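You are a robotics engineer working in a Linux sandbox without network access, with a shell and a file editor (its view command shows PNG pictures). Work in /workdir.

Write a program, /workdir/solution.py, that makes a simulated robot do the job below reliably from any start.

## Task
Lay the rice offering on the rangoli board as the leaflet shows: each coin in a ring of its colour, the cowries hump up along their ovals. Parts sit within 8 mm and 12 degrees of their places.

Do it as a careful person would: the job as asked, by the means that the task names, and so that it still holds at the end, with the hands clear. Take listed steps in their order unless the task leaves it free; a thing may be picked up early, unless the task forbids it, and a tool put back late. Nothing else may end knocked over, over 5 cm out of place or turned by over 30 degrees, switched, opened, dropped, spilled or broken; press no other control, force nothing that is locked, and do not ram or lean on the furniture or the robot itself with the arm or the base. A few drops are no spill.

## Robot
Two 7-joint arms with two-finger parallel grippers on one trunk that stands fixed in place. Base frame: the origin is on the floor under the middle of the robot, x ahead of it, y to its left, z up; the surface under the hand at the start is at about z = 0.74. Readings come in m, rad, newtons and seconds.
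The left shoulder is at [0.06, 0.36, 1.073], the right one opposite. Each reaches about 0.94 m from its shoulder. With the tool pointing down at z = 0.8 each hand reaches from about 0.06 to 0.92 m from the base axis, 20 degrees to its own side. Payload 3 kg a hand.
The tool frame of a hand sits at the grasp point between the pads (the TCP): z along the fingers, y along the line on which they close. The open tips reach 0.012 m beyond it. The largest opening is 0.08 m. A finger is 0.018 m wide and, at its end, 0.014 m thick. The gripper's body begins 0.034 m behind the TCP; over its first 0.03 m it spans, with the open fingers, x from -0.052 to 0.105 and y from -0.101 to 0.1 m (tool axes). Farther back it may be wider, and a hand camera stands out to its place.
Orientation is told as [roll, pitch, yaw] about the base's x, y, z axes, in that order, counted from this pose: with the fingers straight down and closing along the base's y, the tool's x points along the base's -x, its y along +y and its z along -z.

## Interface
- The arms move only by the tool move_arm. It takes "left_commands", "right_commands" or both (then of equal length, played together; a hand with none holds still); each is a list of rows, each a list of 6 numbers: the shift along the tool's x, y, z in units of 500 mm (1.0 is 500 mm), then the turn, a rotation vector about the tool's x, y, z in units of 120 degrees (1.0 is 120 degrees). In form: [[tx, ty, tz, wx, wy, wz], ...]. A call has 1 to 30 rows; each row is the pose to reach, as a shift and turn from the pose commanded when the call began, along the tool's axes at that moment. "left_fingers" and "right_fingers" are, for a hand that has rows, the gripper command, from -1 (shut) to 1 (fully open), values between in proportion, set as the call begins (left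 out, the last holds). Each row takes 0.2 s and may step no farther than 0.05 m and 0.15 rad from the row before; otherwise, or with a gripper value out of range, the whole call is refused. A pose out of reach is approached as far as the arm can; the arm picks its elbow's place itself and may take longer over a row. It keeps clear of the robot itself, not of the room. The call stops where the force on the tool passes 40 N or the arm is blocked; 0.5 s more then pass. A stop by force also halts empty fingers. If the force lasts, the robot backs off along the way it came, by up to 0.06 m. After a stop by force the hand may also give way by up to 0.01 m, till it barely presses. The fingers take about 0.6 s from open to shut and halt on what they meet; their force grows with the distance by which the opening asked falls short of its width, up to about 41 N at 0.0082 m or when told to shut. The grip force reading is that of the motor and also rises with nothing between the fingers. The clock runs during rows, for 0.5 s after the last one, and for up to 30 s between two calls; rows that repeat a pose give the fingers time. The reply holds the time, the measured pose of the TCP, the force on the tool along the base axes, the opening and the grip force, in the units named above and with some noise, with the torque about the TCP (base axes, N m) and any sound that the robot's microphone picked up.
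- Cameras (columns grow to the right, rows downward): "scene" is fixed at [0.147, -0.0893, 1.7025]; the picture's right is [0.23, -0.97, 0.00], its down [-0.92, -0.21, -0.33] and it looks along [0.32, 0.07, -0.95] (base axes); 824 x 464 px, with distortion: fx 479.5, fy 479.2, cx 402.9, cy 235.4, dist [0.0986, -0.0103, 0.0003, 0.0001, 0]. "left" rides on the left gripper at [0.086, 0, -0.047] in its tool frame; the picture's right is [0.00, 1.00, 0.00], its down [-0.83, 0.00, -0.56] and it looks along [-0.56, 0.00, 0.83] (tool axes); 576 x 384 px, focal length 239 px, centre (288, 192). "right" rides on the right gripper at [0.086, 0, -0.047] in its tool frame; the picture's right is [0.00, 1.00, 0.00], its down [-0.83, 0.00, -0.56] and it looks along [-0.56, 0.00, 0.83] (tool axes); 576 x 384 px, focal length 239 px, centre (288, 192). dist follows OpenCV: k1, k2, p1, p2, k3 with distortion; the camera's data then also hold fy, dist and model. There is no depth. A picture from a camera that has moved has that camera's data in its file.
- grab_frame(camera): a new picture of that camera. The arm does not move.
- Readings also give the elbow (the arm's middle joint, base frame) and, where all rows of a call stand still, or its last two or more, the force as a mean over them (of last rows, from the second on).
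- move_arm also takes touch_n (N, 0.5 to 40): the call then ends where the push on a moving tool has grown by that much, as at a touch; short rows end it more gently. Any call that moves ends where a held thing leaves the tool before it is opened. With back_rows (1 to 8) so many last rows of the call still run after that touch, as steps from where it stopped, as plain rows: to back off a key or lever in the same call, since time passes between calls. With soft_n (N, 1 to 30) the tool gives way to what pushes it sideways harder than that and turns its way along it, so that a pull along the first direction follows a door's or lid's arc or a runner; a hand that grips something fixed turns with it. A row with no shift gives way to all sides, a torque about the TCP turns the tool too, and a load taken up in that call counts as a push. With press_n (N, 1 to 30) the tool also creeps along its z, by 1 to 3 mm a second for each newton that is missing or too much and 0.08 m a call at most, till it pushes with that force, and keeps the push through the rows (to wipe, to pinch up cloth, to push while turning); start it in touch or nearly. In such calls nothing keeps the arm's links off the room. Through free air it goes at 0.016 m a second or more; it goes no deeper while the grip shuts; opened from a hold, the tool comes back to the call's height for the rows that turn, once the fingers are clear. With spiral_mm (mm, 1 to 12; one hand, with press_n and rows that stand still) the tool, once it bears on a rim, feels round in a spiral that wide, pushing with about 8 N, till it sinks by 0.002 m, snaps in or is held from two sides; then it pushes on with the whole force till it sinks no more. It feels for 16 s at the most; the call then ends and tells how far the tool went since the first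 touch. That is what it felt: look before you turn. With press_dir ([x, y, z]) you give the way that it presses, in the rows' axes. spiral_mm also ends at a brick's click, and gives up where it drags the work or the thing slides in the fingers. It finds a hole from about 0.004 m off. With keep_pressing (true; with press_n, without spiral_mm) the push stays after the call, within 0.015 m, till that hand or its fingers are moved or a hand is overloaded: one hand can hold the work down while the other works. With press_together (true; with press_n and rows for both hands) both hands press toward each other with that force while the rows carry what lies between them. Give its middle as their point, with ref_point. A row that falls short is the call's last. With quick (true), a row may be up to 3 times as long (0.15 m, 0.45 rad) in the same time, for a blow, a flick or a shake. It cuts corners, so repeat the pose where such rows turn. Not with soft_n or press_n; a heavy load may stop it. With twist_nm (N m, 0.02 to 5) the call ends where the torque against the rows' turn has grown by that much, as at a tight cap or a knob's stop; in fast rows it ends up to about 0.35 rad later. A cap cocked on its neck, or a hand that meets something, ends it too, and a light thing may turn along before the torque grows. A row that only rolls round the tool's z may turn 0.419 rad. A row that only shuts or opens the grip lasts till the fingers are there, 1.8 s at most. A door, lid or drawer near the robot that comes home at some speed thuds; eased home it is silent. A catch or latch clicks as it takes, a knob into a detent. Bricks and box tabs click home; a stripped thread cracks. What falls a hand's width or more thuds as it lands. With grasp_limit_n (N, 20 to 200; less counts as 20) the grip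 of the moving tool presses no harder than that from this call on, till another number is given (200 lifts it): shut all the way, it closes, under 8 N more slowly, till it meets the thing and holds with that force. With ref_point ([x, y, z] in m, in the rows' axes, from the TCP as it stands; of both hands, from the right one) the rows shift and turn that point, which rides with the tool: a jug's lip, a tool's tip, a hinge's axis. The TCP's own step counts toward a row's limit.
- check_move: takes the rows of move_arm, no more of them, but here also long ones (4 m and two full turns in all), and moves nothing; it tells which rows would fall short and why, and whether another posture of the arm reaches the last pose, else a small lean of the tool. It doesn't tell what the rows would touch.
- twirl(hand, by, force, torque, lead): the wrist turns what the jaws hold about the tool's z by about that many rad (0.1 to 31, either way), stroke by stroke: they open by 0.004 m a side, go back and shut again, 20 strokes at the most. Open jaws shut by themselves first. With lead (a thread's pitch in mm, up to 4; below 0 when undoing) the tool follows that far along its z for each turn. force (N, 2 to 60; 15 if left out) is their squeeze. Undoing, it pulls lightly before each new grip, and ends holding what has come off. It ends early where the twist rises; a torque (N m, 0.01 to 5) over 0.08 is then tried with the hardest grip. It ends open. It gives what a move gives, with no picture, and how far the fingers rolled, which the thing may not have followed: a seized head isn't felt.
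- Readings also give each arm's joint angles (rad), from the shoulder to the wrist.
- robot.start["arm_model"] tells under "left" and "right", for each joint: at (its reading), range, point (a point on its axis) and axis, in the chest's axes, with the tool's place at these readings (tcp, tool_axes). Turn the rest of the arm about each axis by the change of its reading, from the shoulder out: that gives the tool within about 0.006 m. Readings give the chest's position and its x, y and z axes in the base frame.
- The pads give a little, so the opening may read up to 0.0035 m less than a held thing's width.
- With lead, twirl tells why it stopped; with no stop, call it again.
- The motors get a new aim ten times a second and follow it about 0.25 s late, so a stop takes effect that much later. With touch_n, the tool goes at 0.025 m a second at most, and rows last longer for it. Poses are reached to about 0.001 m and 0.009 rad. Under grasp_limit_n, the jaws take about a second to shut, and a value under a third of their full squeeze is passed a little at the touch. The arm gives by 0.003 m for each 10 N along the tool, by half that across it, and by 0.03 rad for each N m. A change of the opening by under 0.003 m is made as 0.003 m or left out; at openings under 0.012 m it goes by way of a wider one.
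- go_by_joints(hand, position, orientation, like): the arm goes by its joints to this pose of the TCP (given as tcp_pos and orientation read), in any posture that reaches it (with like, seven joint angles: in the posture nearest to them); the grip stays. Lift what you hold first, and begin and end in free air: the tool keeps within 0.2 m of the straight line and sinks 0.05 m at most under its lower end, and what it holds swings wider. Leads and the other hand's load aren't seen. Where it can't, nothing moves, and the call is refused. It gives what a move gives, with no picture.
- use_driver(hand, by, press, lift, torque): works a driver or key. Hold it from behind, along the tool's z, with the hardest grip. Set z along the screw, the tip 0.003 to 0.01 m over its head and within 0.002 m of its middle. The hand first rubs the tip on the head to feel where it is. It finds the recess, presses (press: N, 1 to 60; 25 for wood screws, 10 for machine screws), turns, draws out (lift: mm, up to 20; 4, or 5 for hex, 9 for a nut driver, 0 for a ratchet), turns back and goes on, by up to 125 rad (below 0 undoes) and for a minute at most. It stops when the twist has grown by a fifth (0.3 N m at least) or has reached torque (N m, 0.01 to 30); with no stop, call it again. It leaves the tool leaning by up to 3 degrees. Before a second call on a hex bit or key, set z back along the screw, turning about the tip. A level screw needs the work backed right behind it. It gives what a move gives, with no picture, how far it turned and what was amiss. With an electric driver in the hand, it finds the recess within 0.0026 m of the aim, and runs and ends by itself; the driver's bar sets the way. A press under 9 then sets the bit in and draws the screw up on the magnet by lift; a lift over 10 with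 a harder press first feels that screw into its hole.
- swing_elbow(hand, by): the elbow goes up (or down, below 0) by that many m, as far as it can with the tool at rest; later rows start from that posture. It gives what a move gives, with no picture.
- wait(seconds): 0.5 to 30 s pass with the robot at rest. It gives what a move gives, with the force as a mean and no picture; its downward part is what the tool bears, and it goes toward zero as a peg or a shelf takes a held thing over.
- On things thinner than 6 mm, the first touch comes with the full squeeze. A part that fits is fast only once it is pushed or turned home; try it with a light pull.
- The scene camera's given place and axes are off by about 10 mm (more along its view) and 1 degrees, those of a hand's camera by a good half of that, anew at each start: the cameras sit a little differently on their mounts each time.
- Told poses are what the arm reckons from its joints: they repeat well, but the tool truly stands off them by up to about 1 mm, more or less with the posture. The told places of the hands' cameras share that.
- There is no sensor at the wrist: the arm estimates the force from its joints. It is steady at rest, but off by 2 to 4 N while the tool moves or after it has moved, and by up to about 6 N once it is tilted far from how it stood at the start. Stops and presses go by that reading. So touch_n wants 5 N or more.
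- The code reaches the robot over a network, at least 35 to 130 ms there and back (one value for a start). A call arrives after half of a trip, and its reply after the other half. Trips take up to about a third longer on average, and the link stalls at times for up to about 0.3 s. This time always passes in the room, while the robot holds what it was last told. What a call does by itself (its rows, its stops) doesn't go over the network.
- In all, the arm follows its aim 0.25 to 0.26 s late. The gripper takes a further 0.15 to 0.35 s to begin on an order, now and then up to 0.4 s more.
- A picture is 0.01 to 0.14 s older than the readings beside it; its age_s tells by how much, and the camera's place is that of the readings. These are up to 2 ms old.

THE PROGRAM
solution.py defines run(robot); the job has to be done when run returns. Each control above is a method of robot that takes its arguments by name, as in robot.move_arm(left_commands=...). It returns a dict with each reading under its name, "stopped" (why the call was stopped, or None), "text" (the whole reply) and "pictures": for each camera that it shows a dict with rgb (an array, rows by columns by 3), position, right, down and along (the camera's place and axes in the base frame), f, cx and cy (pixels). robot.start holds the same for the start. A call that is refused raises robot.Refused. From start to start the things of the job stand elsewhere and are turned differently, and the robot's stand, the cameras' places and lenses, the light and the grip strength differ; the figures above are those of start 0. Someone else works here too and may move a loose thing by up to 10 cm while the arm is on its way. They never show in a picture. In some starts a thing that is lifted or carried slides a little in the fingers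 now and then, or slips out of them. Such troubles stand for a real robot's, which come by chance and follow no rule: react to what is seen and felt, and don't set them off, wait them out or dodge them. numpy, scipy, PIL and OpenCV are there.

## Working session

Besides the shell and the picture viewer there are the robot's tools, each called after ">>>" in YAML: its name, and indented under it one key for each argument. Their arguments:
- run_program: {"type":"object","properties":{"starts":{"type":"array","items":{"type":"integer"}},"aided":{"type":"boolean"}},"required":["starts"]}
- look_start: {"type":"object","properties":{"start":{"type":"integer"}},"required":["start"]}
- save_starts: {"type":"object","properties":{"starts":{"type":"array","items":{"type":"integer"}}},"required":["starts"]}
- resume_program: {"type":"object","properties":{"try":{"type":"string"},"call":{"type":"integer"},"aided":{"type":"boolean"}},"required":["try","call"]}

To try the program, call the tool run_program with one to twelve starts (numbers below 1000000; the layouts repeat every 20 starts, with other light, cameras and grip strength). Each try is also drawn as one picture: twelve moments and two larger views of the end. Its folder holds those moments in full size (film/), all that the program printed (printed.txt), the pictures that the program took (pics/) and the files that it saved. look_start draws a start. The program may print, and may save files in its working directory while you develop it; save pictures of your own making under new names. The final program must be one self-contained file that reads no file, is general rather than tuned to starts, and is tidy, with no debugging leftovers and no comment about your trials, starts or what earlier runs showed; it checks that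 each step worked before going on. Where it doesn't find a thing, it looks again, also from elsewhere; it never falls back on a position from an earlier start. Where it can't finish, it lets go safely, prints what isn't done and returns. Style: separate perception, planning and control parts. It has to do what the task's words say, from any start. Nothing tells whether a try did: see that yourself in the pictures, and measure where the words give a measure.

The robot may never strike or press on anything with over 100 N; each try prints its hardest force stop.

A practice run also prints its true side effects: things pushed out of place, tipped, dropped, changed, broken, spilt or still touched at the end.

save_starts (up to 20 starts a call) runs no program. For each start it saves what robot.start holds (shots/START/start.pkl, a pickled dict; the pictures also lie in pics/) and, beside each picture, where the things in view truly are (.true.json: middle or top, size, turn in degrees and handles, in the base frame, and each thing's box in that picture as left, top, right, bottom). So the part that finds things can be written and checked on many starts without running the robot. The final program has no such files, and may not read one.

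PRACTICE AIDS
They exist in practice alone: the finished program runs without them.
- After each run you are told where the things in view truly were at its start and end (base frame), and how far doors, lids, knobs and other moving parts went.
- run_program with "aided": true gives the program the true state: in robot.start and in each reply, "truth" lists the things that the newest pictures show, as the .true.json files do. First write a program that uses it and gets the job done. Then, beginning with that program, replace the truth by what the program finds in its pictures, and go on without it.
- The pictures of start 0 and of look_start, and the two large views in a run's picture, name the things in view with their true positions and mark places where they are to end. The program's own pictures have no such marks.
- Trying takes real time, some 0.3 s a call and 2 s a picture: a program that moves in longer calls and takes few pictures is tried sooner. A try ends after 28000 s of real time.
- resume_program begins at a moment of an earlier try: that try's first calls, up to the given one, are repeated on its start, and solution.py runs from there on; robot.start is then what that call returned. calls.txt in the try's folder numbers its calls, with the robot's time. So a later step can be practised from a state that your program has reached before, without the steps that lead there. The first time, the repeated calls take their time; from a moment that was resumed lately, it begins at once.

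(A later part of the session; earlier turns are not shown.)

```bash
cd /workdir; sed -n 620,1200p core.py
```

```text
        yaws = pose[3] + turn * np.arange(-turns, turns + 1)
        fill, rim, spots = upright_maps(view, kind, pose, half, step, yaws)
        total = 0.5 * fill + rim
        best = np.unravel_index(total.argmax(), total.shape)
        pose = np.r_[spots[best[1:]], pose[2], yaws[best[0]]]
    weight = np.maximum(total - total[best] + 0.05, 0)
    weight /= weight.sum()
    pose = np.r_[np.tensordot(weight.sum(0), spots), pose[2], weight.sum((1, 2)) @ yaws]
    return Thing(kind, pose, fill[best] + 0.5 * rim[best])


def candidates(view, kind, centre, half, count):
    """Rough poses of the spots within half of centre that look most like a thing."""
    length = SIZES[kind].length
    step, turn = (2 * MM, 30 * DEG) if kind in SMALL else (3 * MM, 8 * DEG)
    yaws = np.arange(0, look_period(kind) or turn, turn)
    fill, rim, spots = upright_maps(view, kind, centre, half, step, yaws)
    total = fill + 0.5 * rim
    best, best_yaw = total.max(0), yaws[total.argmax(0)]
    for _ in range(count):
        i = np.unravel_index(best.argmax(), best.shape)
        if best[i] < 0.3:
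            return
        yield np.r_[spots[i], centre[2], best_yaw[i]]
        best[np.linalg.norm(spots - spots[i], axis=2) < max(15 * MM, 0.7 * length)] = 0


def triangulate(views, things):
    """The height at which two views of a part agree, and by how much they then still differ."""
    z = things[0].pose[2]
    low, high = (np.subtract(*(relevel(view, thing.kind, thing.pose, level)[:2] for view, thing in zip(views, things)))
                 for level in (z, z + MM))
    slope = high - low
    rise = -(low @ slope) / (slope @ slope)
    return z + rise * MM, np.linalg.norm(low + rise * slope)


def best_attitude(views, kind, centre, half, step, attitudes):
    """The score, the point within half of centre and the attitude on which several views agree best."""
    ticks = np.arange(-round(half / step), round(half / step) + 1) * step
    points, total = centre + np.stack(np.meshgrid(ticks, ticks, ticks), -1), 0
    for view in views:
        shown_at = (cast(view, points, centre[2]) - centre[:2]) / step
        reach = np.ceil(np.abs(shown_at).max())
        fill, rim, _ = score_maps(view, kind, TUMBLED[kind], centre, reach * step, step, attitudes)
        column, row = np.moveaxis(np.round(shown_at + reach).astype(int), -1, 0)
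        total = total + (fill + rim)[:, row, column] / len(views)
    best = np.unravel_index(total.argmax(), total.shape)
    return total[best], points[best[1:]], attitudes[best[0]]


def fit_tumbled(views, kind, middle, yaw):
    """The best match for a part in any attitude near a point, from views of all its sides."""
    if kind in SMALL:
        most, turn = (np.pi, 30 * DEG) if kind in TOPPLING else (75 * DEG, 15 * DEG)
        yaws, step = yaw + np.arange(12 if kind in SYMMETRY else 1) * turn, 1.5 * MM
    else:
        most, turn = 45 * DEG, 15 * DEG
        yaws, step = yaw + np.arange(-2, 3) * 8 * DEG, 2.4 * MM
    half_height = np.array([0, 0, SIZES[kind].height / 2])
    lift = [0, 0, TUMBLED[kind].level] - half_height
    score, centre, attitude = best_attitude(views, kind, middle + lift, 12 * step, step, tilted(most, turn, yaws))
    steps = np.array([step for step in itertools.product((0, -1, 1), repeat=3) if kind in SYMMETRY or not step[2]])
    for turn in turn * 0.65 ** np.arange(1, 8):
        attitudes = attitude * Rotation.from_rotvec(steps * turn)
        score, centre, attitude = best_attitude(views, kind, centre, 2.1 * MM, 0.7 * MM, attitudes)
    yaw, tilt = split_attitude(attitude)
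    return Thing(kind, np.r_[centre - attitude.apply(lift) - half_height, yaw], score, tilt)


def tumbled_map(view, kind, centre, half):
    """For every spot within half of centre, the best score of a part in any attitude, its yaw and the spot."""
    if kind not in SMALL:
        attitudes = yawed(np.arange(0, SYMMETRY[kind], 8 * DEG))
    elif kind in SYMMETRY:
        attitudes = tilted(np.pi, 60 * DEG, np.arange(6) * 30 * DEG)
    else:
        attitudes = tilted(60 * DEG, 30 * DEG, [0]) if kind in COINS else tilted(np.pi, 45 * DEG, [0])
    fill, rim, spots = score_maps(view, kind, TUMBLED[kind], centre, half, 1.5 * MM, attitudes)
    yaws = np.array([split_attitude(attitude)[0] for attitude in attitudes])
    return (fill + rim).max(0), yaws[(fill + rim).argmax(0)], spots


# ---- what is known of the table

@dataclass
class Block:
    """An upright body; with a wall, only its rim."""
    pose: np.ndarray
    size: Size
    wall: float = 0.0

    @property
    def top(self):
        return self.pose[2] + self.size.height

    def distance(self, xy):
        """Horizontal distance of points from the body, below 0 inside."""
        size = self.size
        q = np.abs((xy - self.pose[:2]) @ turn2(self.pose[3])) - [size.length, size.width] + size.radius
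        d = np.linalg.norm(np.maximum(q, 0), axis=-1) + np.minimum(q.max(-1), 0) - size.radius
        return np.maximum(d, -d - self.wall) if self.wall else d


def block_of(thing):
    size = SIZES[thing.kind]
    if thing.flat:
        return Block(thing.pose, size)
    body = thing.placed(BODIES[thing.kind])
    length, width = np.abs((body[:, :2] - thing.pose[:2]) @ turn2(thing.pose[3])).max(0)
    return Block(at_height(thing.pose, body[:, 2].min()),
                 Size(length, width, min(size.radius, length, width), np.ptp(body[:, 2])))


def shown_at(view, thing, z):
    """Where a thing shows in a view, on the plane at height z."""
    return cast(view, thing.pose[:3] + [0, 0, LOOKS[thing.kind].level], z)


def rivals(view, a, b, within=17 * MM):
    """Whether two matches are of one and the same thing."""
    if a.kind in SMALL and b.kind in SMALL:
        return apart(shown_at(view, a, a.pose[2]), shown_at(view, b, a.pose[2])) < within
    return a.kind == b.kind


def look_alike(a, b):
    return a.kind == b.kind or {a.kind, b.kind} <= {"silver coin", "cup", "blossom"}


@dataclass
class Scene:
    board: np.ndarray
    leaflet: np.ndarray                           # the middle of a line that its foot stays behind
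    trays: list = field(default_factory=list)
    rests: list = field(default_factory=list)
    loose: list = field(default_factory=list)     # parts that are still to be laid
    laid: dict = field(default_factory=dict)      # Place: part
    doubts: list = field(default_factory=list)    # parts that a close look did not bear out

    @property
    def table(self):
        return self.board[2] - BOARD_THICK

    def goal(self, place):
        return np.r_[posed(np.array([[place.x, place.y, place.z]]), self.board)[0], self.board[3] + place.yaw]

    def parts(self):
        return self.loose + list(self.laid.values())

    def floors(self):
        """The broad bodies on which a part may lie."""
        blocks = [Block(at_height(self.board, self.table), Size(BOARD_HALF, BOARD_HALF, 0, BOARD_THICK))]
        return blocks + [Block(tray.pose, replace(SIZES[tray.kind], height=TRAY_FLOOR)) for tray in self.trays]

    def supports(self):
        stack = [block_of(part) for part in self.laid.values() if part.kind in ("stool", "leaf")]
        return self.floors() + stack + self.rests

    def obstacles(self, without=None):
        rims = [Block(tray.pose, SIZES[tray.kind], TRAY_WALL) for tray in self.trays]
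        return self.floors() + self.rests + rims + [block_of(part) for part in self.parts() if part is not without]

    def leaflet_height(self, xy, margin=0.0):
        """How high over the table the leaning leaflet may stand at these points."""
        behind = xy - self.leaflet
        return np.maximum(behind[..., 0] + margin, 0) / np.tan(LEAFLET_LEAN) * (np.abs(behind[..., 1]) < 0.27 + margin)

    def levels(self, xy):
        """Heights of all that may carry a part at this spot."""
        floor = max([self.table] + [block.top for block in self.floors() if block.distance(xy) < 0])
        return [floor] + [block.top for block in self.supports() if block.distance(xy) < 0 and block.top > floor]

    def nearest_level(self, pose):
        return min(self.levels(pose[:2]), key=lambda z: abs(z - pose[2]))

    def is_sunk(self, part):
        """Whether a match would reach far into the table, the board or a tray's floor."""
        body = part.placed(TUMBLED[part.kind].shape * [0.8, 0.8, 1]) + [0, 0, 7 * MM]
        return body[:, 2].min() < self.table or any(
            np.any((block.distance(body[:, :2]) < -4 * MM) & (body[:, 2] < block.top)) for block in self.floors())

    def identify(self, views, part):
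        """A part's match in views of all its sides; None if it is not there or is something else."""
        fit = fit_tumbled(views, part.kind, part.middle + [0, 0, 4 * MM], part.pose[3])
        if fit.score < ALL_ROUND_SHARE * TUMBLED[part.kind].least or self.is_sunk(fit):
            return None
        others = (fit_tumbled(views, kind, fit.middle, 0) for kind in SMALL if kind != part.kind and part.kind in SMALL)
        outdone = any(other.score > fit.score and apart(other.pose, fit.pose) < 10 * MM and not self.is_sunk(other)
                      for other in others)
        return None if outdone else fit

    def take_over(self, part, fit):
        """Give a part the pose of its match from all sides, or the flat one that this stands for."""
        z, rim_rise = self.nearest_level(fit.pose), np.linalg.norm(fit.tilt) * SIZES[part.kind].length
        flat = abs(z - fit.pose[2]) < 3 * MM and rim_rise < 5.5 * MM
        part.pose, part.tilt = (at_height(fit.pose, z), None) if flat else (fit.pose, fit.tilt)
        self.loose = [other for other in self.loose if other is part or other.kind not in SMALL
                      or part.kind not in SMALL or np.linalg.norm(other.middle - part.middle) > 17 * MM]

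    def is_covered(self, part):
        """Whether a later part or a loose one lies on a part."""
        return (any(block_of(other).distance(part.pose[:2]) < SIZES[part.kind].width for other in self.loose)
                or any(other.pose[2] > part.pose[2] + MM and block_of(part).distance(other.pose[:2]) < 0
                       for other in self.laid.values()))

    def settle(self, view, kind, pose):
        """A pose from one view, moved along the camera's ray to the first support that it meets."""
        for z in sorted({block.top for block in self.supports()}, reverse=True):
            moved = relevel(view, kind, pose, z)
            if z in self.levels(moved[:2]):
                return moved
        return relevel(view, kind, pose, self.table)

    def survey(self, view, lost=None):
        """Bring the trays and the loose parts below the camera up to date; lost: a kind that may have toppled."""
        centre, half = np.r_[view.position[:2] + [50 * MM, 0], self.table + 15 * MM], 200 * MM
        new_tray = self.find_tray(view, centre)
        found = self.find_parts(view, centre, half)
        if new_tray:
            self.add_rests(view, new_tray, found)
            found = self.find_parts(view, centre, half)

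        def in_sight(part):
            rim = posed(oval(20 * MM, 20 * MM, 8), part.pose)[None]
            return np.abs(part.pose[:2] - centre[:2]).max() < half - 20 * MM and view.sample(view.clear, rim).min() > 0.99

        for part, tray in itertools.product(found, self.trays):
            if part.kind not in SYMMETRY and block_of(tray).distance(part.pose[:2]) < 0:
                part.pose[3] = tray.pose[3]   # a round part is taken to lie square with its tray
        self.loose = found + [part for part in self.loose
                              if not in_sight(part) and not any(rivals(view, part, other) for other in found)]
        if lost:
            self.find_stray(view, lost, centre, half)

    def find_leaflet(self, view):
        fit = fit_thing(view, "leaflet", np.r_[self.board[:2] + [0.2, 0], self.table, 0], 0.13)
        if fit.seen:
            slant = np.tan(fit.pose[3])
            self.leaflet[0] = fit.pose[0] - slant * (self.leaflet[1] - fit.pose[1]) - SIZES["leaflet"].width * abs(slant)

    def find_tray(self, view, centre):
        """Note the tray below the camera, and return it if it is seen for the first time."""
        fits = [fit_thing(view, kind, pose, 6 * MM) for kind in TRAYS
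                for pose in candidates(view, kind, at_height(centre, self.table), 120 * MM, 1)]
        tray = max(fits, key=lambda fit: fit.score, default=None)
        if tray is None or not tray.seen:
            return None
        known = next((known for known in self.trays if apart(tray.pose, known.pose) < 150 * MM), None)
        if known is None:
            self.trays.append(tray)
            return tray
        if apart(tray.pose, known.pose) > 10 * MM and fit_thing(view, known.kind, known.pose, 6 * MM).score < tray.score - 0.2:
            tray.pose[3] = known.pose[3] + wrap(tray.pose[3] - known.pose[3], np.pi)
            for rest in self.rests:
                if block_of(known).distance(rest.pose[:2]) < 0:
                    rest.pose = moved_along(rest.pose, known.pose, tray.pose)
            known.pose = tray.pose
        return None

    def add_rests(self, view, tray, parts):
        for part in parts:
            if part.kind in RESTS and block_of(tray).distance(part.pose[:2]) < 0:
                size, shift = RESTS[part.kind]
                pose = relevel(view, part.kind, part.pose, self.table + TRAY_FLOOR + size.height)
                pose[:3] += np.r_[shift * heading(pose[3]), -size.height]
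                self.rests.append(Block(pose, size))

    def find_parts(self, view, centre, half):
        kinds = [place.kind for place in LEAFLET_STEPS]
        wanted = dict.fromkeys(place.kind for place in LEAFLET_STEPS if place not in self.laid)
        fits = [fit_thing(view, kind, self.settle(view, kind, pose), 5 * MM) for kind in wanted
                for pose in candidates(view, kind, centre, half, 2 * kinds.count(kind) + 1)
                if self.on_table(view, pose)]
        found = []
        for fit in sorted(fits, key=self.standing, reverse=True):
            laid = any(rivals(view, fit, part, (17 if look_alike(fit, part) else 7) * MM) for part in self.laid.values())
            if fit.seen and not laid and not any(rivals(view, fit, other) for other in found):
                found.append(fit)
        return found

    def standing(self, fit):
        """A match's score, raised if such a part was seen there before."""
        return fit.score + 0.25 * any(part.kind == fit.kind and apart(part.pose, fit.pose) < 8 * MM for part in self.loose)

    def find_stray(self, view, kind, centre, half):
        """Note the best match for a part in any attitude that the known parts do not account for."""
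        look = TUMBLED[kind]
        z = self.table + 8 * MM + look.level
        scores, yaws, spots = tumbled_map(view, kind, at_height(centre, z), half)

        def near(part):
            return np.linalg.norm(spots - shown_at(view, part, z), axis=2) < max(SIZES[kind].length, 17 * MM)
< truncated lines 294-309 >
        return not self.leaflet_height(pose[:2]) and (inside or np.mean(np.abs(nearer[:, 0]) > 0.15) > 0.6)

    def doubts_about(self, part):
        return sum(doubt.kind == part.kind and apart(doubt.pose, part.pose) < 15 * MM for doubt in self.doubts)

    def credible(self, kind):
        """The loose parts of a kind that were seen best, as many as are still wanted."""
        def credit(part):
            return part.score - 0.4 * self.doubts_about(part)

        wanted = sum(place.kind == kind and place not in self.laid for place in LEAFLET_STEPS)
        return heapq.nlargest(wanted, (part for part in self.loose if part.kind == kind and credit(part) > 0), credit)

    def part_for(self, place):
        return min(self.credible(place.kind), default=None,
                   key=lambda part: (self.doubts_about(part), apart(part.pose, self.goal(place))))

    def move_board(self, board):
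        """The board stands elsewhere: what lies on it has gone along."""
        for part in self.laid.values():
            part.pose = moved_along(part.pose, self.board, board)
        self.board = board


# ====================================================================================== planning

@dataclass(frozen=True)
class Grip:
    """A way to hold a part. The pads bear on it at level over its underside and at shift along it. The
    fingertips reach beyond that by overlap, or by up to slack less. turn: the hand's yaw against the
    part's (None: any). give: by how much the opening may differ from width while the part is held."""
    width: float
    level: float
    overlap: float
    slack: float
    turn: float = None
    shift: float = 0.0
    cost: float = 0.0
    give: float = 3.5 * MM
    soft: bool = False


COIN_GRIP = Grip(31 * MM, 1.5 * MM, 3 * MM, 2.2 * MM)
GRIPS = {
    "gold coin": [COIN_GRIP],
    "silver coin": [COIN_GRIP],
    "cowrie": [Grip(21.3 * MM, 5 * MM, 3.5 * MM, 3 * MM, turn=0.0),
               Grip(30.6 * MM, 5 * MM, 3.5 * MM, 2 * MM, turn=np.pi / 2, cost=3),
               Grip(27 * MM, 5 * MM, 3.5 * MM, 3 * MM, cost=14, give=7.5 * MM)],
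    "stool": [Grip(55.8 * MM, 28 * MM, 11 * MM, 8 * MM, turn=0.0)],
    "leaf": [Grip(width * MM, 1 * MM, 4.5 * MM, 4.2 * MM, turn=0.0, shift=shift * MM, cost=cost)
             for width, shift, cost in ((58.5, -20, 0), (58.5, -32, 2), (58.5, -10, 4), (58.5, -42, 8), (55, 6, 9),
                                        (49, 20, 18))],
    "cup": [Grip(39.2 * MM, 18 * MM, 9 * MM, 8 * MM)],
    "blossom": [Grip(26 * MM, 8 * MM, 6.5 * MM, 4 * MM, soft=True)],
}
SIGNS = {"left": 1, "right": -1}
SHOULDERS = {side: np.array([0.06, 0.36 * sign]) for side, sign in SIGNS.items()}
EASY_REACH, FULL_REACH, WRIST = 0.785, 0.83, 0.21   # horizontally from shoulder to wrist; wrist over fingertips
TWIST_RANGE = (-200 * DEG, 112 * DEG)               # of an arm's last joint
LEANS = np.array([0, -6, -12, -18]) * DEG           # of the hand, to reach far
PITCHES = np.array([-34, -28, -22, -16, -8, 0, 10, 20, 30, 38, 46, 58, 68, 76]) * DEG   # of the hand, to right a part
TIPPING = (74 * DEG, 92 * DEG)   # tilts at which a blossom that is let go may roll onto its head, and surely will
RELEASE = 10 * MM                                    # by how much the fingers open to let go
CLEARANCE = 18 * MM                                  # over obstacles, enough for a part that slides in the fingers
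PLAYS = ((14.5 * MM, 0), (8 * MM, 4), (5 * MM, 10))   # by how much they open wider than a part, and the cost
ASIDES = np.array([0, -3, 3, -6, 6]) * MM           # of the pads against the part's middle
SEARCH_SPOTS = ((0, 0.26), (0, -0.26), (0, 0), (-0.12, 0.14), (-0.12, -0.14), (0.05, 0.36), (0.05, -0.36),
                (-0.12, 0.36), (-0.12, -0.36))      # from the board's middle
PUSHING_COST = 45                                   # of a pick, from which a part is rather pushed elsewhere first
CLEARING_COST = 15                                  # of putting a part aside that is in the way of another


@functools.lru_cache(maxsize=256)
def hand_body(width, gap):
    """Points of the hand and wrist about the fingertips, with the fingers anywhere from width to gap."""
    def ticks(low, high, step):
        return np.linspace(low, high, int((high - low) / step) + 2)

    points = [(x, y, -46 * MM) for x in ticks(-52 * MM, 105 * MM, 12 * MM) for y in ticks(-0.101, 0.101, 12 * MM)]
    points += [(x, y, -rise * MM) for rise in (100, 150, 200, 250) for x, y in oval(65 * MM, 65 * MM, 8)]
    for rise in np.array([0, 5, 10, 20, 33]) * MM:
        half, thick = (np.interp(rise + 2 * MM, FINGER[:, 0], FINGER[:, i]) for i in (1, 2))
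        points += [(x, side * y, -rise) for x in ticks(-half, half, 4.5 * MM)
                   for y in ticks(width / 2, gap / 2 + thick, 4.5 * MM) for side in (-1, 1)]
    return np.array(points)


def lowest(scene, body, poses, margin, without=None):
    """The least fingertip height at which the body keeps a sideways margin from all things at these poses."""
    cloud = np.vstack([body @ tool_axes(pose).T + [pose[0], pose[1], 0] for pose in poses])
    height = (scene.table + scene.leaflet_height(cloud[:, :2], margin) - cloud[:, 2]).max()
    for block in scene.obstacles(without):
        low = cloud[cloud[:, 2] < block.top - height]
        if len(low):
            height = np.max(block.top - low[block.distance(low[:, :2]) < margin, 2], initial=height)
    return height


def passing_height(scene, body, start, end):
    """The fingertip height at which the hand passes safely from start to end."""
    return lowest(scene, body, [start, *way_between(start, end, 15 * MM, 0.2)], 10 * MM) + CLEARANCE


def carrying_way(scene, body, start, end, part):
    """Hand poses from above start to above end that keep a load low, and clear of all that lies on the way."""
    way = np.array([start, *way_between(start, end, 18 * MM, 0.1)])
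    needed = np.array([lowest(scene, body, [pose], 10 * MM, without=part) for pose in way]) + CLEARANCE
    steps = np.abs(np.subtract.outer(*2 * [np.arange(len(way))]))
    way[:, 2] = (needed - 10 * MM * np.maximum(steps - 1, 0)).max(1)
    return way


@dataclass
class Transfer:
    """One hand's way of taking a part to a goal pose. Fingertips that stay above highest would miss the part;
    with touch_down they feel for the surface under it first. At the end the part hangs by hang under them."""
    side: str
    grip: Grip
    opening: float
    pick: np.ndarray
    cost: float
    highest: float = 0.0
    touch_down: bool = False
    put: np.ndarray = None
    goal: np.ndarray = None
    hang: float = 0.0


def arm_direction(side, xy):
    x, y = xy[:2] - SHOULDERS[side]
    return np.arctan2(y, x)


def strain(side, pose):
    """The cost of a hand pose for an arm: high near the end of its reach, and infinite beyond."""
    wrist = pose[:2] + WRIST * np.sin(pose[4]) * heading(pose[3])
    reach, twist = apart(wrist, SHOULDERS[side]), SIGNS[side] * (pose[3] - arm_direction(side, wrist))
    if reach > FULL_REACH or not TWIST_RANGE[0] < twist < TWIST_RANGE[1]:
        return np.inf
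    return reach / 2 + max(reach - EASY_REACH, 0) / (3 * MM)


def corner_dip(pose):
    """By how much a leaning finger's corner lies under its tip."""
    return FINGER[0, 1] * abs(np.sin(pose[4]))


class Planner:
    """Finds the transfers of a part toward a place, the best first. A part that does not lie flat is turned
    upright between pick and put, in several transfers by way of a free spot if need be. While the board's
    middle is free, a part may be set down there for another grip or for the other hand. With no place,
    the part goes to a free spot. setbacks are hand poses at which a grasp has failed."""

    def __init__(self, scene, part, place, side, setbacks):
        self.scene, self.part, self.place, self.setbacks = scene, part, place, setbacks
        beside = part.pose[1] - scene.board[1]
        self.side = side if abs(beside) < BOARD_HALF else "left" if beside > 0 else "right"
        self.pitches, self.pitch_cost = (LEANS, 1 / (6 * DEG)) if part.flat else (PITCHES, 1 / (20 * DEG))

    def __iter__(self):
        return self.best_first(self.fit_pick, self.puts, self.fit_put)

    def pick_cost(self):
        return next((transfer.cost for transfer in self.best_first(self.fit_pick)), np.inf)

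    def best_first(self, *stages):
        """The picks as they come out of these stages, each of which gives options at an added cost."""
        order = itertools.count()
        queue = sorted((pick.cost, next(order), 0, pick) for pick in self.picks())
        while queue and queue[0][0] < np.inf:
            _, _, stage, transfer = heapq.heappop(queue)
            if stage == len(stages):
                yield transfer
                continue
            for option in stages[stage](transfer):
                heapq.heappush(queue, (option.cost, next(order), stage + 1, option))

    def holds(self):
        """The grips with the hand's yaw for them, and the angle by which the jaws then stand askew to the part."""
        axes = self.part.attitude.as_matrix()
        for grip in GRIPS[self.part.kind]:
            if grip.turn is None:
                for yaw in np.arctan2(axes[1, 2], axes[0, 2]) + np.arange(-28, 29) * 15 * DEG:
                    yield grip, yaw, np.arcsin(abs(heading(yaw + np.pi / 2) @ axes[:2, 2]))
            else:
                x, y, z = axes[:, :2] @ heading(grip.turn + np.pi / 2)
                for yaw in wrap(np.arctan2(-x, y), np.pi) + np.array([-np.pi, 0, np.pi]):
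                    yield grip, yaw, np.arcsin(min(abs(z), 1))

    def picks(self):
        """All ways to take hold of the part, before obstacles are considered."""
        part = self.part
        body = part.placed(BODIES[part.kind])
        for (grip, yaw, skew), pitch in itertools.product(self.holds(), self.pitches):
            centre, axes = part.placed(np.array([grip.shift, 0, grip.level])), tool_axes(hand_pose((0, 0), 0, yaw, pitch))
            tips = centre + axes[:, 2] * (grip.overlap + grip.width / 2 * np.sin(skew) * np.cos(pitch))
            tips[2] = max(tips[2], body[:, 2].min() + grip.level - grip.overlap)
            width = grip.width
            if not part.flat:
                width = max(width, round(2 * np.abs((body - centre) @ axes[:, 1]).max(), 3))
                grip = replace(grip, give=grip.give + 1.5 * MM + grip.width / 4 * np.sin(skew))
            cost = grip.cost + abs(pitch) * self.pitch_cost + skew / (1 * DEG if grip.soft else 3 * DEG)
            cost += 12 * sum(apart(pose, tips) < 10 * MM and abs(wrap(pose[3] - yaw, np.pi)) < 25 * DEG
                             for pose in self.setbacks)
            for aside, side in itertools.product(ASIDES, SHOULDERS):
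                pick = np.r_[tips + aside * axes[:, 0], yaw, pitch, 0]
                effort = cost + abs(aside) / MM + 8 * (side != self.side) + strain(side, pick)
                yield Transfer(side, grip, width, pick, effort)

    def room(self, pose, body, slack):
        """The cost of the hand's lying among the other things at a pose, and by how much it has to stay higher."""
        choices = []
        for margin, cost in ((4 * MM, 0), (2 * MM, 3), (0.5 * MM, 11)):
            rise = max(lowest(self.scene, body, [pose], margin, without=self.part) + 0.4 * MM - pose[2], 0)
            choices.append((cost + 6 * rise / slack, rise) if rise < slack else (cost + 20 + 15 * (rise - slack) / MM, slack))
            if rise < 0.01 * MM:
                break
        return min(choices)

    def fit_pick(self, transfer):
        grip, pick, choices = transfer.grip, transfer.pick, []
        slack = grip.slack + corner_dip(pick) / 2
        for play, extra in PLAYS:
            if not choices or min(choices)[0] > extra:
                opening = min(transfer.opening + play, 0.08)
                cost, rise = self.room(pick, hand_body(grip.width, opening), slack)
                choices.append((cost + extra, rise, opening))
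        cost, rise, opening = min(choices)
        yield replace(transfer, opening=opening, pick=at_height(pick, pick[2] + rise), cost=transfer.cost + cost,
                      highest=pick[2] + slack, touch_down=grip.level < grip.overlap < grip.level + rise)

    def parking(self):
        """For every pitch, a few hand poses with their cost at free spots of the trays and the board."""
        scene, part, spots, poses = self.scene, self.part, [], []
        if part.kind not in SMALL or part.flat and self.place:
            return poses
        earlier = itertools.takewhile(lambda place: place.kind != part.kind, LEAFLET_STEPS)
        taken = scene.obstacles(part) + [Block(scene.goal(place), SIZES[place.kind]) for place in earlier]
        for floor in scene.floors():
            xy = posed(grid((0, 0), 0.1, 25 * MM, 0).reshape(-1, 3), floor.pose)[:, :2]
            others = [block for block in taken if block.top > floor.top]
            room = np.min([-floor.distance(xy)] + [block.distance(xy) for block in others], 0) - SIZES[part.kind].length
            spots += [(apart(spot, part.pose) / (40 * MM) - min(free, 60 * MM) / (10 * MM), spot, floor)
                      for spot, free in zip(xy, room) if free > 14 * MM]
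        spots.sort(key=lambda spot: spot[0])
        body = hand_body(0, GRIPS[part.kind][-1].width + RELEASE)
        for pitch in self.pitches:
            options = []
            for (cost, spot, floor), quarter in itertools.product(spots[:40], range(-2, 3)):
                pose = hand_pose(spot, floor.top, wrap(floor.pose[3], np.pi / 2) + quarter * np.pi / 2, pitch)
                height = lowest(scene, body, [pose], 6 * MM, without=part) - floor.top
                options.append((cost + height / (2 * MM) + strain(self.side, pose), cost, pose))
            poses += [option[1:] for option in heapq.nsmallest(4, options, key=lambda option: option[0])]
        return poses

    def turned_over(self, pick, pitch):
        """The part's yaw and its angle of tilt once the hand that holds it has gone to this pitch."""
        about = np.r_[heading(pick[3] + np.pi / 2), 0] * (pitch - pick[4])
        yaw, tilt = split_attitude(Rotation.from_rotvec(about) * self.part.attitude)
        return yaw, np.linalg.norm(tilt)

    def puts(self, transfer):
        """All ways to set the part down after a pick, before obstacles are considered."""
        scene, part, pick = self.scene, self.part, transfer.pick
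        goals = [(scene.goal(self.place), 0)] if self.place else []
        middle_free = apart(part.pose, scene.board) > 20 * MM and all(place.kind != "stool" for place in scene.laid)
        if part.flat and part.kind in SMALL and middle_free:
            goals += [(np.r_[scene.board[:3], goal[3]], 30) for goal, _ in goals]
        period = SYMMETRY.get(part.kind, np.pi / 4)
        easy = -SIGNS[transfer.side] * np.pi / 2 if transfer.grip.soft or part.kind == "leaf" else 0.0
```

```bash
cd /workdir; sed -n 1200,1560p core.py
```

```text
        easy = -SIGNS[transfer.side] * np.pi / 2 if transfer.grip.soft or part.kind == "leaf" else 0.0
        for pitch in pick[4:5] if part.flat else PITCHES:
            yaw, tilt = self.turned_over(pick, pitch)
            ends = [(cost + (tilt / (6 * DEG)) ** 2 + 0.5 * abs(pick[3] + turn - easy), hand_pose(goal, goal[2], pick[3] + turn, pitch))
                    for goal, cost in goals for turn in wrap(goal[3] - yaw, period) + period * np.arange(-4, 5)]
            tilt_cost = tilt / (3 * DEG) + transfer.grip.soft * np.interp(tilt, TIPPING, (0, 50))
            ends += [(20 + cost + tilt_cost, pose) for cost, pose in self.parking if pose[4] == pitch]
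            for cost, put in ends:
                turn = put[3] - pick[3]
                cost += transfer.cost + abs(turn) + abs(pitch) * self.pitch_cost + strain(transfer.side, put)
                if cost < np.inf:
                    yield replace(transfer, put=put, goal=np.r_[put[:3], yaw + turn], cost=cost)

    def fit_put(self, transfer):
        part, grip, goal = self.part, transfer.grip, transfer.goal
        turn = tool_axes(transfer.put) @ tool_axes(transfer.pick).T
        body = (part.placed(BODIES[part.kind]) - part.middle) @ turn.T
        put = np.r_[goal[:3] + turn @ (transfer.pick[:3] - part.middle) - [0, 0, body[:, 2].min()], transfer.put[3:]]
        hang = put[2] - goal[2]
        put[2] = max(put[2], goal[2] + 0.4 * MM + corner_dip(put))
        slack = 3 * MM if part.flat else 20 * MM if grip.soft else 8 * MM
        cost, rise = self.room(put, hand_body(grip.width, grip.width + RELEASE), slack)
        fall = put[2] - goal[2] - hang + rise
        yield replace(transfer, put=at_height(put, put[2] + rise), hang=hang,
                      cost=transfer.cost + cost + max(fall - 4 * MM, 0) / MM)


def blocker_of(scene, part, place, side, setbacks):
    """A loose part that should be put aside, as it lies on the place or keeps the fingers from this part."""
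    def cost(taken, without=None):
        rest = replace(scene, loose=[other for other in scene.loose if other is not without])
        return Planner(rest, taken, None, side, setbacks).pick_cost()

    goal, best, blocker = Block(scene.goal(place), SIZES[place.kind]), cost(part) - CLEARING_COST, None
    for other in (other for kind in SMALL for other in scene.credible(kind) if other is not part):
        if goal.distance(other.pose[:2]) < SIZES[other.kind].width:
            return other
        near = block_of(part).distance(other.pose[:2]) < 55 * MM
        if best > 0 and near and (total := cost(other) + cost(part, without=other)) < best:
            best, blocker = total, other
    return blocker


def free_run(scene, part, direction):
    """How far a part is best pushed one way without running into anything, and how crowded it then lies."""
    body = part.placed(BODIES[part.kind])
    bottom, runs = body[:, 2].min(), [(np.inf, 0.0)]
    walls = [block for block in scene.obstacles(part) if block.top > bottom + 3 * MM]

    def gaps(run):
        return np.array([block.distance(body[:, :2] + run * direction).min() for block in walls])

    allowed = np.minimum(gaps(0), 0) - 2 * MM
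    for run in np.arange(1, 24) * 1.5 * MM:
        if np.any(gaps(run) < allowed) or scene.levels(part.pose[:2] + run * direction)[0] < bottom - 10 * MM:
            break
        if run > 8 * MM:
            runs.append((np.maximum(20 - gaps(run) / MM, 0).sum() + 0.1 * run / MM, run))
    return min(runs)


def push_for(scene, part, side, setbacks):
    """The hand poses between which the shut fingertips push a wedged part toward the open, or None."""
    misses = sum(block_of(part).distance(pose[:2]) < 0 for pose in setbacks)
    if part.kind not in SMALL or Planner(scene, part, None, side, setbacks).pick_cost() + 10 * misses < PUSHING_COST:
        return None
    body, best, push = part.placed(BODIES[part.kind]), np.inf, None
    for angle in np.arange(36) * 10 * DEG:
        direction = heading(angle)
        crowding, run = free_run(scene, part, direction)
        behind = (part.pose[:2] - body[:, :2]) @ direction
        rear_top = body[behind > behind.max() - 6 * MM, 2].max()
        for turn, half in ((0, FINGER[1, 1]), (np.pi / 2, FINGER[1, 2])):
            yaw = arm_direction(side, part.pose) + wrap(angle + turn - arm_direction(side, part.pose), np.pi)
            start = part.pose[:2] - (behind.max() + half) * direction
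            end = start + (run + 0.35 * half) * direction
            way = np.linspace(hand_pose(start, 0, yaw), hand_pose(end, 0, yaw), 8)
            way[:, 2] = max(lowest(scene, hand_body(0, 0), way, 1.5 * MM, without=part), body[:, 2].min()) + MM
            depth = (rear_top - way[0, 2]) / MM
            cost = crowding - min(depth, 8) + strain(side, way[0]) + strain(side, way[-1])
            if depth > 1.5 and cost < best:
                best, push = cost, way[[0, -1]]
    return push


def loaded_body(part, transfer):
    """Points of the hand together with those of the part that it holds."""
    body = np.vstack([BODIES[part.kind] * [share, share, 1] for share in (1, 0.65, 0.3)])
    load = (part.placed(body) - transfer.pick[:3]) @ tool_axes(transfer.pick)
    return np.vstack([hand_body(transfer.grip.width, transfer.grip.width), load])


def survey_pose(scene, xy):
    return camera_at(np.add(xy, [-70 * MM, 0]), scene.board[2] + 0.27, 0, 20 * DEG)


def calibration_poses(scene, sign):
    """Views of the board from different sides and heights; the last looks down beside it."""
    middle, z = scene.board[:2], scene.board[2]
    poses = [camera_at(middle - back * heading(yaw), z + height, yaw)
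             for yaw, back, height in ((0, 0.125, 0.26), (-sign * 80 * DEG, 0.11, 0.22), (sign * 45 * DEG, 0.11, 0.17))]
    return poses + [survey_pose(scene, middle + [0, sign * 0.26])]


def look_down_pose(scene, part, yaw):
    """The hand pose in which the camera looks nearly straight down on a part."""
    size, angle = SIZES[part.kind], yaw - part.pose[3]
    back = 18 * MM + max(size.length * abs(np.cos(angle)), size.width * abs(np.sin(angle)))
    return camera_at(part.pose[:2] - back * heading(yaw), max(scene.board[2] - 5 * MM, part.pose[2]) + 137 * MM, yaw)


def all_round_poses(scene, part, side):
    """Hand poses in which the camera sees a part from four sides."""
    z = max(scene.board[2], part.middle[2] - 10 * MM) + 135 * MM
    yaws = arm_direction(side, part.pose) + SIGNS[side] * np.array([90, 0, -90, -180]) * DEG
    return [camera_at(part.pose[:2] - 0.1 * heading(yaw), z, yaw) for yaw in yaws]


# ======================================================================================= control

class Arm:
    ROWS_PER_CALL = 22
    UPRIGHT = [0.0, 0.0, 0.0, 2.3, 0.0, 0.85, 0.0]   # joint angles

    def __init__(self, robot, side):
        self.robot, self.side = robot, side
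        self.pose, self.mount, self.white = np.zeros(6), np.zeros(6), None
        self.read(robot.start)

    def read(self, reply):
        roll, pitch, yaw = reply[f"{self.side}_orientation"]
        yaw = self.pose[3] + wrap(yaw - self.pose[3])   # counted on beyond half a turn
        self.pose = np.r_[reply[f"{self.side}_tcp_pos"], yaw, pitch, roll]
        self.pose[:3] += FINGERTIP * tool_axes(self.pose)[:, 2]
        self.joints = reply[f"{self.side}_joint angles"]
        self.gap = reply[f"{self.side}_finger_gap"]
        self.squeeze = reply[f"{self.side}_grip_force"]
        self.stopped = reply.get("stopped")

    @property
    def dropped(self):
        return "left the tool" in (self.stopped or "")

    @property
    def twisted(self):
        """Whether the upper arm is wound up; it would stay so, and hem in later moves."""
        return abs(self.joints[0] - self.joints[2]) > 130 * DEG

    def rows(self, poses):
        here, rows, turn = tool_axes(self.pose), [], np.zeros(3)
        for pose in poses:
            there = tool_axes(pose)
            shift = here.T @ (pose[:3] - self.pose[:3] - FINGERTIP * (there[:, 2] - here[:, 2]))
            before, turn = turn, Rotation.from_matrix(here.T @ there).as_rotvec()
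            if turn @ before < -np.pi:   # past half a turn, keep turning the same way round
                turn *= 1 - 2 * np.pi / np.linalg.norm(turn)
            rows.append(np.r_[shift / 0.5, turn / (120 * DEG)].tolist())
        return rows

    def send(self, rows, gap=None, **options):
        options[f"{self.side}_commands"] = rows
        if gap is not None:
            options[f"{self.side}_fingers"] = float(np.clip(gap / 0.04 - 1, -1, 1))
        self.read(self.robot.move_arm(**options))

    def follow(self, way, gap=None, **options):
        """Go through a list of poses; True if nothing stopped the hand."""
        for first in range(0, len(way), self.ROWS_PER_CALL):
            if first and np.any(np.abs(self.pose - way[first - 1]) > [5 * MM] * 3 + [1 * DEG] * 3):
                return False
            self.send(self.rows(way[first:first + self.ROWS_PER_CALL]), gap, **options)
            if self.stopped:
                return False
        return True

    def move(self, pose, step=40 * MM, gap=None, **options):
        return self.follow(way_between(self.pose, pose, step, 0.13), gap, **options)

    def untwist(self):
        """Come back to the same hand pose with the elbow upright; only for a hand in free air."""
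        tcp = self.pose[:3] - FINGERTIP * tool_axes(self.pose)[:, 2]
        self.read(self.robot.go_by_joints(hand=self.side, position=tcp.tolist(), orientation=self.pose[:2:-1].tolist(),
                                          like=self.UPRIGHT))

    def is_over(self, pose):
        return apart(self.pose, pose) < 2.5 * MM and abs(self.pose[3] - pose[3]) < 3 * DEG

    def reaches(self, *poses):
        legs = zip((self.pose, *poses), poses)
        way = np.vstack([way_between(start, end, 0.3, 1.0) for start, end in legs])
        return "every row is in reach" in self.robot.check_move(**{f"{self.side}_commands": self.rows(way)})["text"]

    def feel_down(self, pose, step=2.5 * MM):
        """Sink slowly to a pose, but no farther than to a touch; True if there was one.
        The force reading is rough, so a touch counts only when it comes again at the same height."""
        for _ in range(8):
            before, rows = self.pose[2], self.rows(way_between(self.pose, pose, step, 0.13))
            self.send(rows[:28] + 2 * [rows[:28][-1]], touch_n=6)   # still rows keep watch while the arm catches up
            if self.dropped or len(rows) <= 28 and not self.stopped:
                return False
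            if before - self.pose[2] < 0.7 * MM:
                break
        return True

    def set_gap(self, gap, limit=20, rows=1):
        self.send([[0.0] * 6] * rows, gap, grasp_limit_n=limit)

    def open_to(self, gap):
        for _ in range(3):
            if self.gap < gap - 3 * MM:
                self.set_gap(gap)

    def grasp(self, grip):
        """Close on a part; True if the fingers then hold something of its width."""
        if grip.soft:
            return any(self.pinch(grip.width, spare) for spare in (1.6 * MM, 1.3 * MM))
        self.set_gap(0)
        return self.holds(grip)

    def holds(self, grip):
        return not self.dropped and abs(self.gap - grip.width) < grip.give

    def pinch(self, width, spare):
        """Hold a soft part without driving the jaws into it. They reach an opening only to about a
        millimetre, so they are set anew until they stand just clear of it, then closed by their least step."""
        aim = ask = width + spare
        for attempt in range(16):
            self.open_to(width + (7 + 4 * (attempt * 0.618 % 1)) * MM)
            self.set_gap(ask, limit=200 if attempt % 3 == 0 else 20, rows=3)
            if -0.35 * MM < self.gap - aim < (0.35 + 0.03 * attempt) * MM:
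                self.set_gap(self.gap - 2.7 * MM, rows=4)
                return self.squeeze > 0.3
            ask = np.clip(ask + 0.6 * (aim - self.gap), aim - 0.4 * MM, aim + 0.6 * MM)
        return False

    def view(self):
        return View(self.robot.grab_frame(camera=self.side)["pictures"][self.side], self.gap, self.mount)


# ========================================================================= the job, step by step

class Unfinished(Exception):
    """The job cannot go on."""


class Offering:
    ATTEMPTS, CLEARINGS = 14, 4   # for one place in one round
    LOOK_GAP = 70 * MM
    TRAVEL_HEIGHT = 75 * MM   # of the empty hand's fingertips over the board

    def __init__(self, robot):
        self.arms = {side: Arm(robot, side) for side in ("right", "left")}
        self.arm = self.scene = self.held = None
        self.troubles = (Unfinished, robot.Refused)
        self.setbacks = []
        self.upset = set()    # kinds of which a part may have toppled
        self.attempts, self.corrections, self.clearings = Counter(), Counter(), Counter()

    def do_all(self):
        """Take the leaflet's steps in their order. A step that cannot be done is taken up again at the end."""
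        self.get_bearings()
        for _ in range(3):
            postponed, self.scene.doubts, self.attempts, self.clearings = [], [], Counter(), Counter()
            while place := self.next_place(postponed):
                try:
                    self.lay(place)
                except self.troubles as trouble:
                    print(f"Postponed: {trouble}.")
                    self.let_go()
                    postponed.append(place)
            self.review()
            if not self.missing():
                return

    def missing(self):
        return [place for place in LEAFLET_STEPS if self.scene is None or place not in self.scene.laid]

    def next_place(self, postponed):
        for place in self.missing():
            if place not in postponed:
                return place
            if place.kind in ("stool", "leaf"):   # all later parts rest on these
                break
        return None

    # ---- getting about

    def travel(self, pose, gap=LOOK_GAP, low=False):
        """Take the empty hand up, across and down to a pose, or to as near above it as is safe."""
        arm, level = self.arm, 0.0
        if self.scene:
            level = passing_height(self.scene, hand_body(0, max(gap, arm.gap)), arm.pose, pose)
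            if not low:
                level = max(level, self.scene.board[2] + self.TRAVEL_HEIGHT)
        if arm.pose[2] < level - 3 * MM:
            arm.move(at_height(arm.pose, level), 25 * MM)
        return arm.move(at_height(pose, max(pose[2], level)), gap=gap)

    def park(self):
        aside = hand_pose((0.42, SIGNS[self.arm.side] * 0.45), TABLE_ABOUT + 0.25)
        self.travel(aside)
        if self.arm.twisted and self.arm.is_over(aside):
            self.arm.untwist()

    def use(self, side):
        """Go on with this hand, with the other one out of its way."""
        if self.arm is not self.arms[side]:
            self.arm = next(arm for arm in self.arms.values() if arm.side != side)
            self.park()
            self.arm = self.arms[side]

    def use_nearer(self, xy):
        distance = {side: apart(xy, shoulder) for side, shoulder in SHOULDERS.items()}
        if distance[self.arm.side] > min(distance.values()) + 0.1:
            self.use(min(distance, key=distance.get))

    def look(self):
        return self.arm.view().prepare(self.arm.white, self.scene.board)

    def survey(self, xy, lost):
        self.use_nearer(xy)
        self.travel(survey_pose(self.scene, xy), gap=0.08)
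        self.scene.survey(self.look(), lost)

    # ---- finding the board and calibrating the cameras on it

    def get_bearings(self):
        for side in self.arms:
            self.use(side)
            if self.scene and self.calibrate_camera():
                continue
            if not any(self.find_board() and self.feel_board() and self.calibrate_camera() for _ in range(3)):
                raise Unfinished(f"the board was not found with the {side} camera")

    def find_board(self):
        """Look for the board from high above; True if it shows."""
        heights, yaws = TABLE_ABOUT + BOARD_THICK + np.arange(-24, 25, 8) * MM, np.arange(-135, -45, 3) * DEG
        for xy in ((0.48, -0.05), (0.45, -0.25), (0.45, 0.12), (0.58, -0.05)):
            self.travel(hand_pose(xy, TABLE_ABOUT + 0.31, 0, 15 * DEG), gap=0.08)
            score, board = spot_board(self.arm.view(), np.add(xy, [0.07, 0]), 0.25, heights, yaws)
            if score > 0.3:
                self.scene = self.scene or Scene(board, board[:2] + [LEAFLET_BEHIND, 0])
                self.scene.board = at_height(board, TABLE_ABOUT + BOARD_THICK)
                return True
        return False

    def feel_board(self):
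        """Take the board's height from a light touch on its bare middle; True if it was felt."""
        board = self.scene.board
        self.travel(hand_pose(board, board[2] + 30 * MM), gap=20 * MM)
        felt = self.arm.feel_down(hand_pose(board, board[2] - 25 * MM), 1.2 * MM)
        if felt:
            board[2] = self.arm.pose[2]
        return felt

    def calibrate_camera(self):
        """Fit the working camera's mount and white on the board, and survey the tray on its side;
        False if the board does not show as expected."""
        arm, scene, views = self.arm, self.scene, []
        arm.mount = np.zeros(6)
        for pose in calibration_poses(scene, SIGNS[arm.side]):
```

```bash
cd /workdir; sed -n 1560,1900p core.py
```

```text
        for pose in calibration_poses(scene, SIGNS[arm.side]):
            self.travel(pose, gap=0.08)
            views.append(arm.view())
        mount, board, share = calibrate_on_board(views, scene.board)
        if share < 0.5:
            return False
        scene.board = orient_board(views[:-1], board)
        arm.mount, arm.white = mount, paint_colour(views[:-1], scene.board, WHITE_SPOTS)
        scene.find_leaflet(views[0].prepare(arm.white, scene.board))
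        scene.survey(views[-1].prepare(arm.white, scene.board))
        return True

    def follow_board(self, view):
        """If a view shows that the board has been moved, find it anew; True if so."""
        scene = self.scene
        board, share = fit_board(view, scene.board)
        if share > 0.3 and apart(board, scene.board) < 4 * MM:
            return False
        rough = spot_board(view, scene.board, 0.11, scene.board[2:3], scene.board[3] + np.arange(-30, 31, 2) * DEG)[1]
        board, new_share = fit_board(view, rough)
        if new_share < 0.4 or apart(board, scene.board) < 4 * MM:
            return False
        scene.move_board(board)
        return True

    # ---- one step of the leaflet

    def lay(self, place):
        """One attempt at a place: find a part for it, measure it, take it there and look at the result."""
        scene = self.scene
        self.attempts[place] += 1
        if self.attempts[place] > self.ATTEMPTS:
            raise Unfinished(f"the {place.name} could not be laid")
        if self.arm.twisted:
            self.park()
        part = self.find_part(place)
        sighting = replace(part)
        if not self.measure(part, place):
            scene.doubts.append(sighting)
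            self.look_again(part, part.pose)
            return
        if not self.accept(part, place):
            if self.make_room(part, place):
                return
            self.corrections[place] += apart(part.pose, scene.goal(place)) < 15 * MM
            if not self.transfer(part, place):
                self.upset.add(part.kind)
                self.look_again(part, self.arm.pose)
                self.review()
                return
            if not (self.check(part) and self.accept(part, place)):
                return
        if self.attempts[place] > 1:
            self.review()

    def look_again(self, part, pose):
        self.scene.loose.remove(part)
        self.survey(pose[:2], part.kind)

    def accept(self, part, place):
        """Count a part as laid if it lies well enough in its place."""
        patient = self.corrections[place] < 2 and part.kind != "leaf"
        if not self.lies_well(part, place, AIMED_FIT if patient else ALLOWED_FIT):
            return False
        self.scene.loose.remove(part)
        self.scene.laid[place] = part
        return True

    def lies_well(self, part, place, limits=ALLOWED_FIT):
        return part.flat and np.all(misfit(part.kind, part.pose, self.scene.goal(place)) <= limits)

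    def find_part(self, place):
        """A part for a place. Unless one is known beyond doubt, the trays, board and table are searched for it."""
        scene = self.scene
        part = scene.part_for(place)
        for offset in SEARCH_SPOTS:
            if part and not scene.doubts_about(part):
                break
            self.survey(scene.board[:2] + offset, place.kind)
            part = scene.part_for(place)
        if part is None:
            raise Unfinished(f"no {place.kind} was found")
        return part

    def plan(self, part, place):
        return iter(Planner(self.scene, part, place, self.arm.side, self.setbacks))

    def measure(self, part, place):
        """Take a close look at a part, from all sides if it may not lie flat; False if it is not there."""
        missed = any(block_of(part).distance(pose[:2]) < 0 for pose in self.setbacks)
        if missed or not part.flat or part.kind in self.upset and part.kind in TOPPLING:
            return self.examine(part) or self.inspect(part, place)
        return self.inspect(part, place) or self.examine(part)

    def inspect(self, part, place):
        """Measure a part from above and again with the fingers over it; False unless it lies flat there."""
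        scene, views, fits = self.scene, [], []
        if not part.flat:
            part.pose, part.tilt = at_height(part.pose, scene.nearest_level(part.pose)), None
        transfer = next(self.plan(part, place), None)
        if transfer is None:
            return False
        self.use(transfer.side)
        for close in (False, True):
            if close:
                over = part.pose[:2] + transfer.grip.shift * heading(part.pose[3])
                self.travel(hand_pose(over, block_of(part).top + 23 * MM, *transfer.pick[3:5]), low=True)
            else:
                self.travel(look_down_pose(scene, part, transfer.pick[3]))
            views.append(self.look())
            fits.append(fit_thing(views[-1], part.kind, part.pose, 16 * MM))
            if not fits[-1].seen:
                return False
            part.pose = fits[-1].pose
        measured, mismatch = triangulate(views, fits)
        z = scene.nearest_level(relevel(views[0], part.kind, fits[0].pose, measured))
        if mismatch > 5 * MM or not -6 * MM < measured - z < 4 * MM:
            return False
        first, second = (fit_thing(view, part.kind, relevel(view, part.kind, fit.pose, z), 3 * MM).pose
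                         for view, fit in zip(views, fits))
        second[3] = first[3] + wrap(second[3] - first[3], np.pi)
        part.pose = (first + second) / 2
        return True

    def examine(self, part):
        """Measure a part in whatever attitude from four sides; False if it is not there."""
        self.use_nearer(part.pose)
        poses, views = all_round_poses(self.scene, part, self.arm.side), []
        for pose in min(poses, poses[::-1], key=lambda poses: abs(poses[0][3] - self.arm.pose[3])):
            self.travel(pose, gap=0.08)
            views.append(self.look())
        fit = self.scene.identify(views, part)
        if fit:
            self.scene.take_over(part, fit)
        return fit is not None

    def check(self, part):
        """Look at a part that has just been set down; False if it does not show there."""
        self.travel(at_height(self.arm.pose, part.pose[2] + 65 * MM))
        view = self.look()
        self.follow_board(view)
        fit = fit_thing(view, part.kind, part.pose, 12 * MM)
        if fit.seen:
            part.pose = fit.pose
        else:
            self.upset.add(part.kind)
        return fit.seen

    def make_room(self, part, place):
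        """Put aside a part that is in the way of this step, or free this one if it is wedged; True if tried."""
        scene, side = self.scene, self.arm.side
        if self.clearings[place] >= self.CLEARINGS:
            return False
        if (blocker := blocker_of(scene, part, place, side, self.setbacks)) is not None:
            if not (self.measure(blocker, None) and self.transfer(blocker, None) and self.check(blocker)):
                self.look_again(blocker, blocker.pose)
        elif (way := push_for(scene, part, side, self.setbacks)) is not None:
            self.push(part, *way)
        else:
            return False
        self.clearings[place] += 1
        return True

    def push(self, part, start, end):
        """Push a part from the side, unless the fingertips meet something on their way down beside it."""
        arm = self.arm
        self.travel(at_height(start, block_of(part).top + 15 * MM), gap=2 * MM)
        if arm.is_over(start) and not arm.feel_down(start, 2 * MM):
            arm.move(end, 3 * MM, touch_n=6)
        self.upset.add(part.kind)
        self.look_again(part, end)

    def transfer(self, part, place):
        """Pick a part up and set it down at or toward its place; False if it was not held to the end."""
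        for transfer in itertools.islice(self.plan(part, place), 100):
            self.use(transfer.side)
            if self.arm.reaches(transfer.pick, transfer.put):
                return self.pick_up(part, transfer) and self.carry(part, transfer) and self.set_down(part, transfer)
        raise Unfinished(f"the {part.kind} is out of reach")

    def pick_up(self, part, transfer):
        arm, pick = self.arm, transfer.pick
        above = at_height(pick, block_of(part).top + 15 * MM)
        self.travel(above, transfer.opening, low=apart(arm.pose, pick) < 30 * MM)
        if arm.feel_down(at_height(pick, pick[2] - 2 * MM * transfer.touch_down), 2 * MM):
            arm.move(at_height(arm.pose, arm.pose[2] + 0.4 * MM))
        elif transfer.touch_down:
            arm.move(pick)
        if arm.is_over(pick) and arm.pose[2] < max(transfer.highest, pick[2] + 2.5 * MM):
            if arm.grasp(transfer.grip):
                self.held = transfer
                return True
            arm.open_to(transfer.opening)
        self.setbacks.append(pick)
        return False

    def carry(self, part, transfer):
        arm, scene, body = self.arm, self.scene, loaded_body(part, transfer)
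        for _ in range(3):
            way = carrying_way(scene, body, arm.pose, transfer.put, part)
            if not (arm.move(way[0], 15 * MM) and arm.follow(way[1:]) and arm.holds(transfer.grip)):
                self.let_go()
                return False
            view, board = self.look(), scene.board
            if not self.follow_board(view):
                break
            transfer.put, transfer.goal = (moved_along(pose, board, scene.board) for pose in (transfer.put, transfer.goal))
        if part.kind == "leaf":
            self.aim_leaf(view, transfer)
        return True

    def aim_leaf(self, view, transfer):
        """Allow for how the leaf really lies in the fingers, since it is hard to take from the stool again."""
        expected = at_height(transfer.goal, self.arm.pose[2] - min(transfer.hang, 0))
        fit = fit_thing(view, "leaf", expected, 12 * MM)
        if fit.seen:
            transfer.put = moved_along(transfer.put, fit.pose, transfer.goal)
            self.arm.move(at_height(transfer.put, self.arm.pose[2]))

    def set_down(self, part, transfer):
        arm = self.arm
        arm.feel_down(transfer.put, 2 * MM)
        arm.open_to(min(transfer.grip.width + RELEASE, 0.08))
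        self.held, part.pose = None, transfer.goal
        if not part.flat:   # how it has settled remains to be seen
            part.tilt = np.zeros(3) if part.kind in TOPPLING else None
        return True

    def let_go(self):
        """Put down gently whatever the hand still holds, and open it."""
        arm, transfer = self.arm, self.held
        if transfer and arm.holds(transfer.grip):
            z = max(self.scene.levels(arm.pose[:2])) + max(transfer.hang, 0)
            arm.feel_down(at_height(arm.pose, z), 2 * MM)
            arm.open_to(transfer.grip.width + RELEASE)
        self.held = None

    # ---- the end

    def review(self):
        """Look over the board, and count as loose again what no longer shows in its place."""
        scene = self.scene
        if not scene.laid:
            return
        self.travel(survey_pose(scene, scene.board[:2]), gap=0.08)
        view = self.look()
        if self.follow_board(view):
            view = self.look()
        for place, part in list(scene.laid.items()):
            if scene.is_covered(part):
                continue
            fit = fit_thing(view, place.kind, scene.goal(place), 12 * MM)
            if not (fit.seen and self.lies_well(fit, place)):
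                self.upset.add(part.kind)
                if not (self.measure(part, place) and self.lies_well(part, place)):
                    scene.loose.append(scene.laid.pop(place))

    def finish(self):
        if self.arm:
            self.let_go()
            self.park()


def run(robot):
    job = Offering(robot)
    try:
        job.do_all()
    except job.troubles as trouble:
        print(f"Stopped: {trouble}.")
    finally:
        job.finish()
    missing = [place.name for place in job.missing()]
    print("Not done: " + ", ".join(missing) + "." if missing else "The offering is laid.")
```

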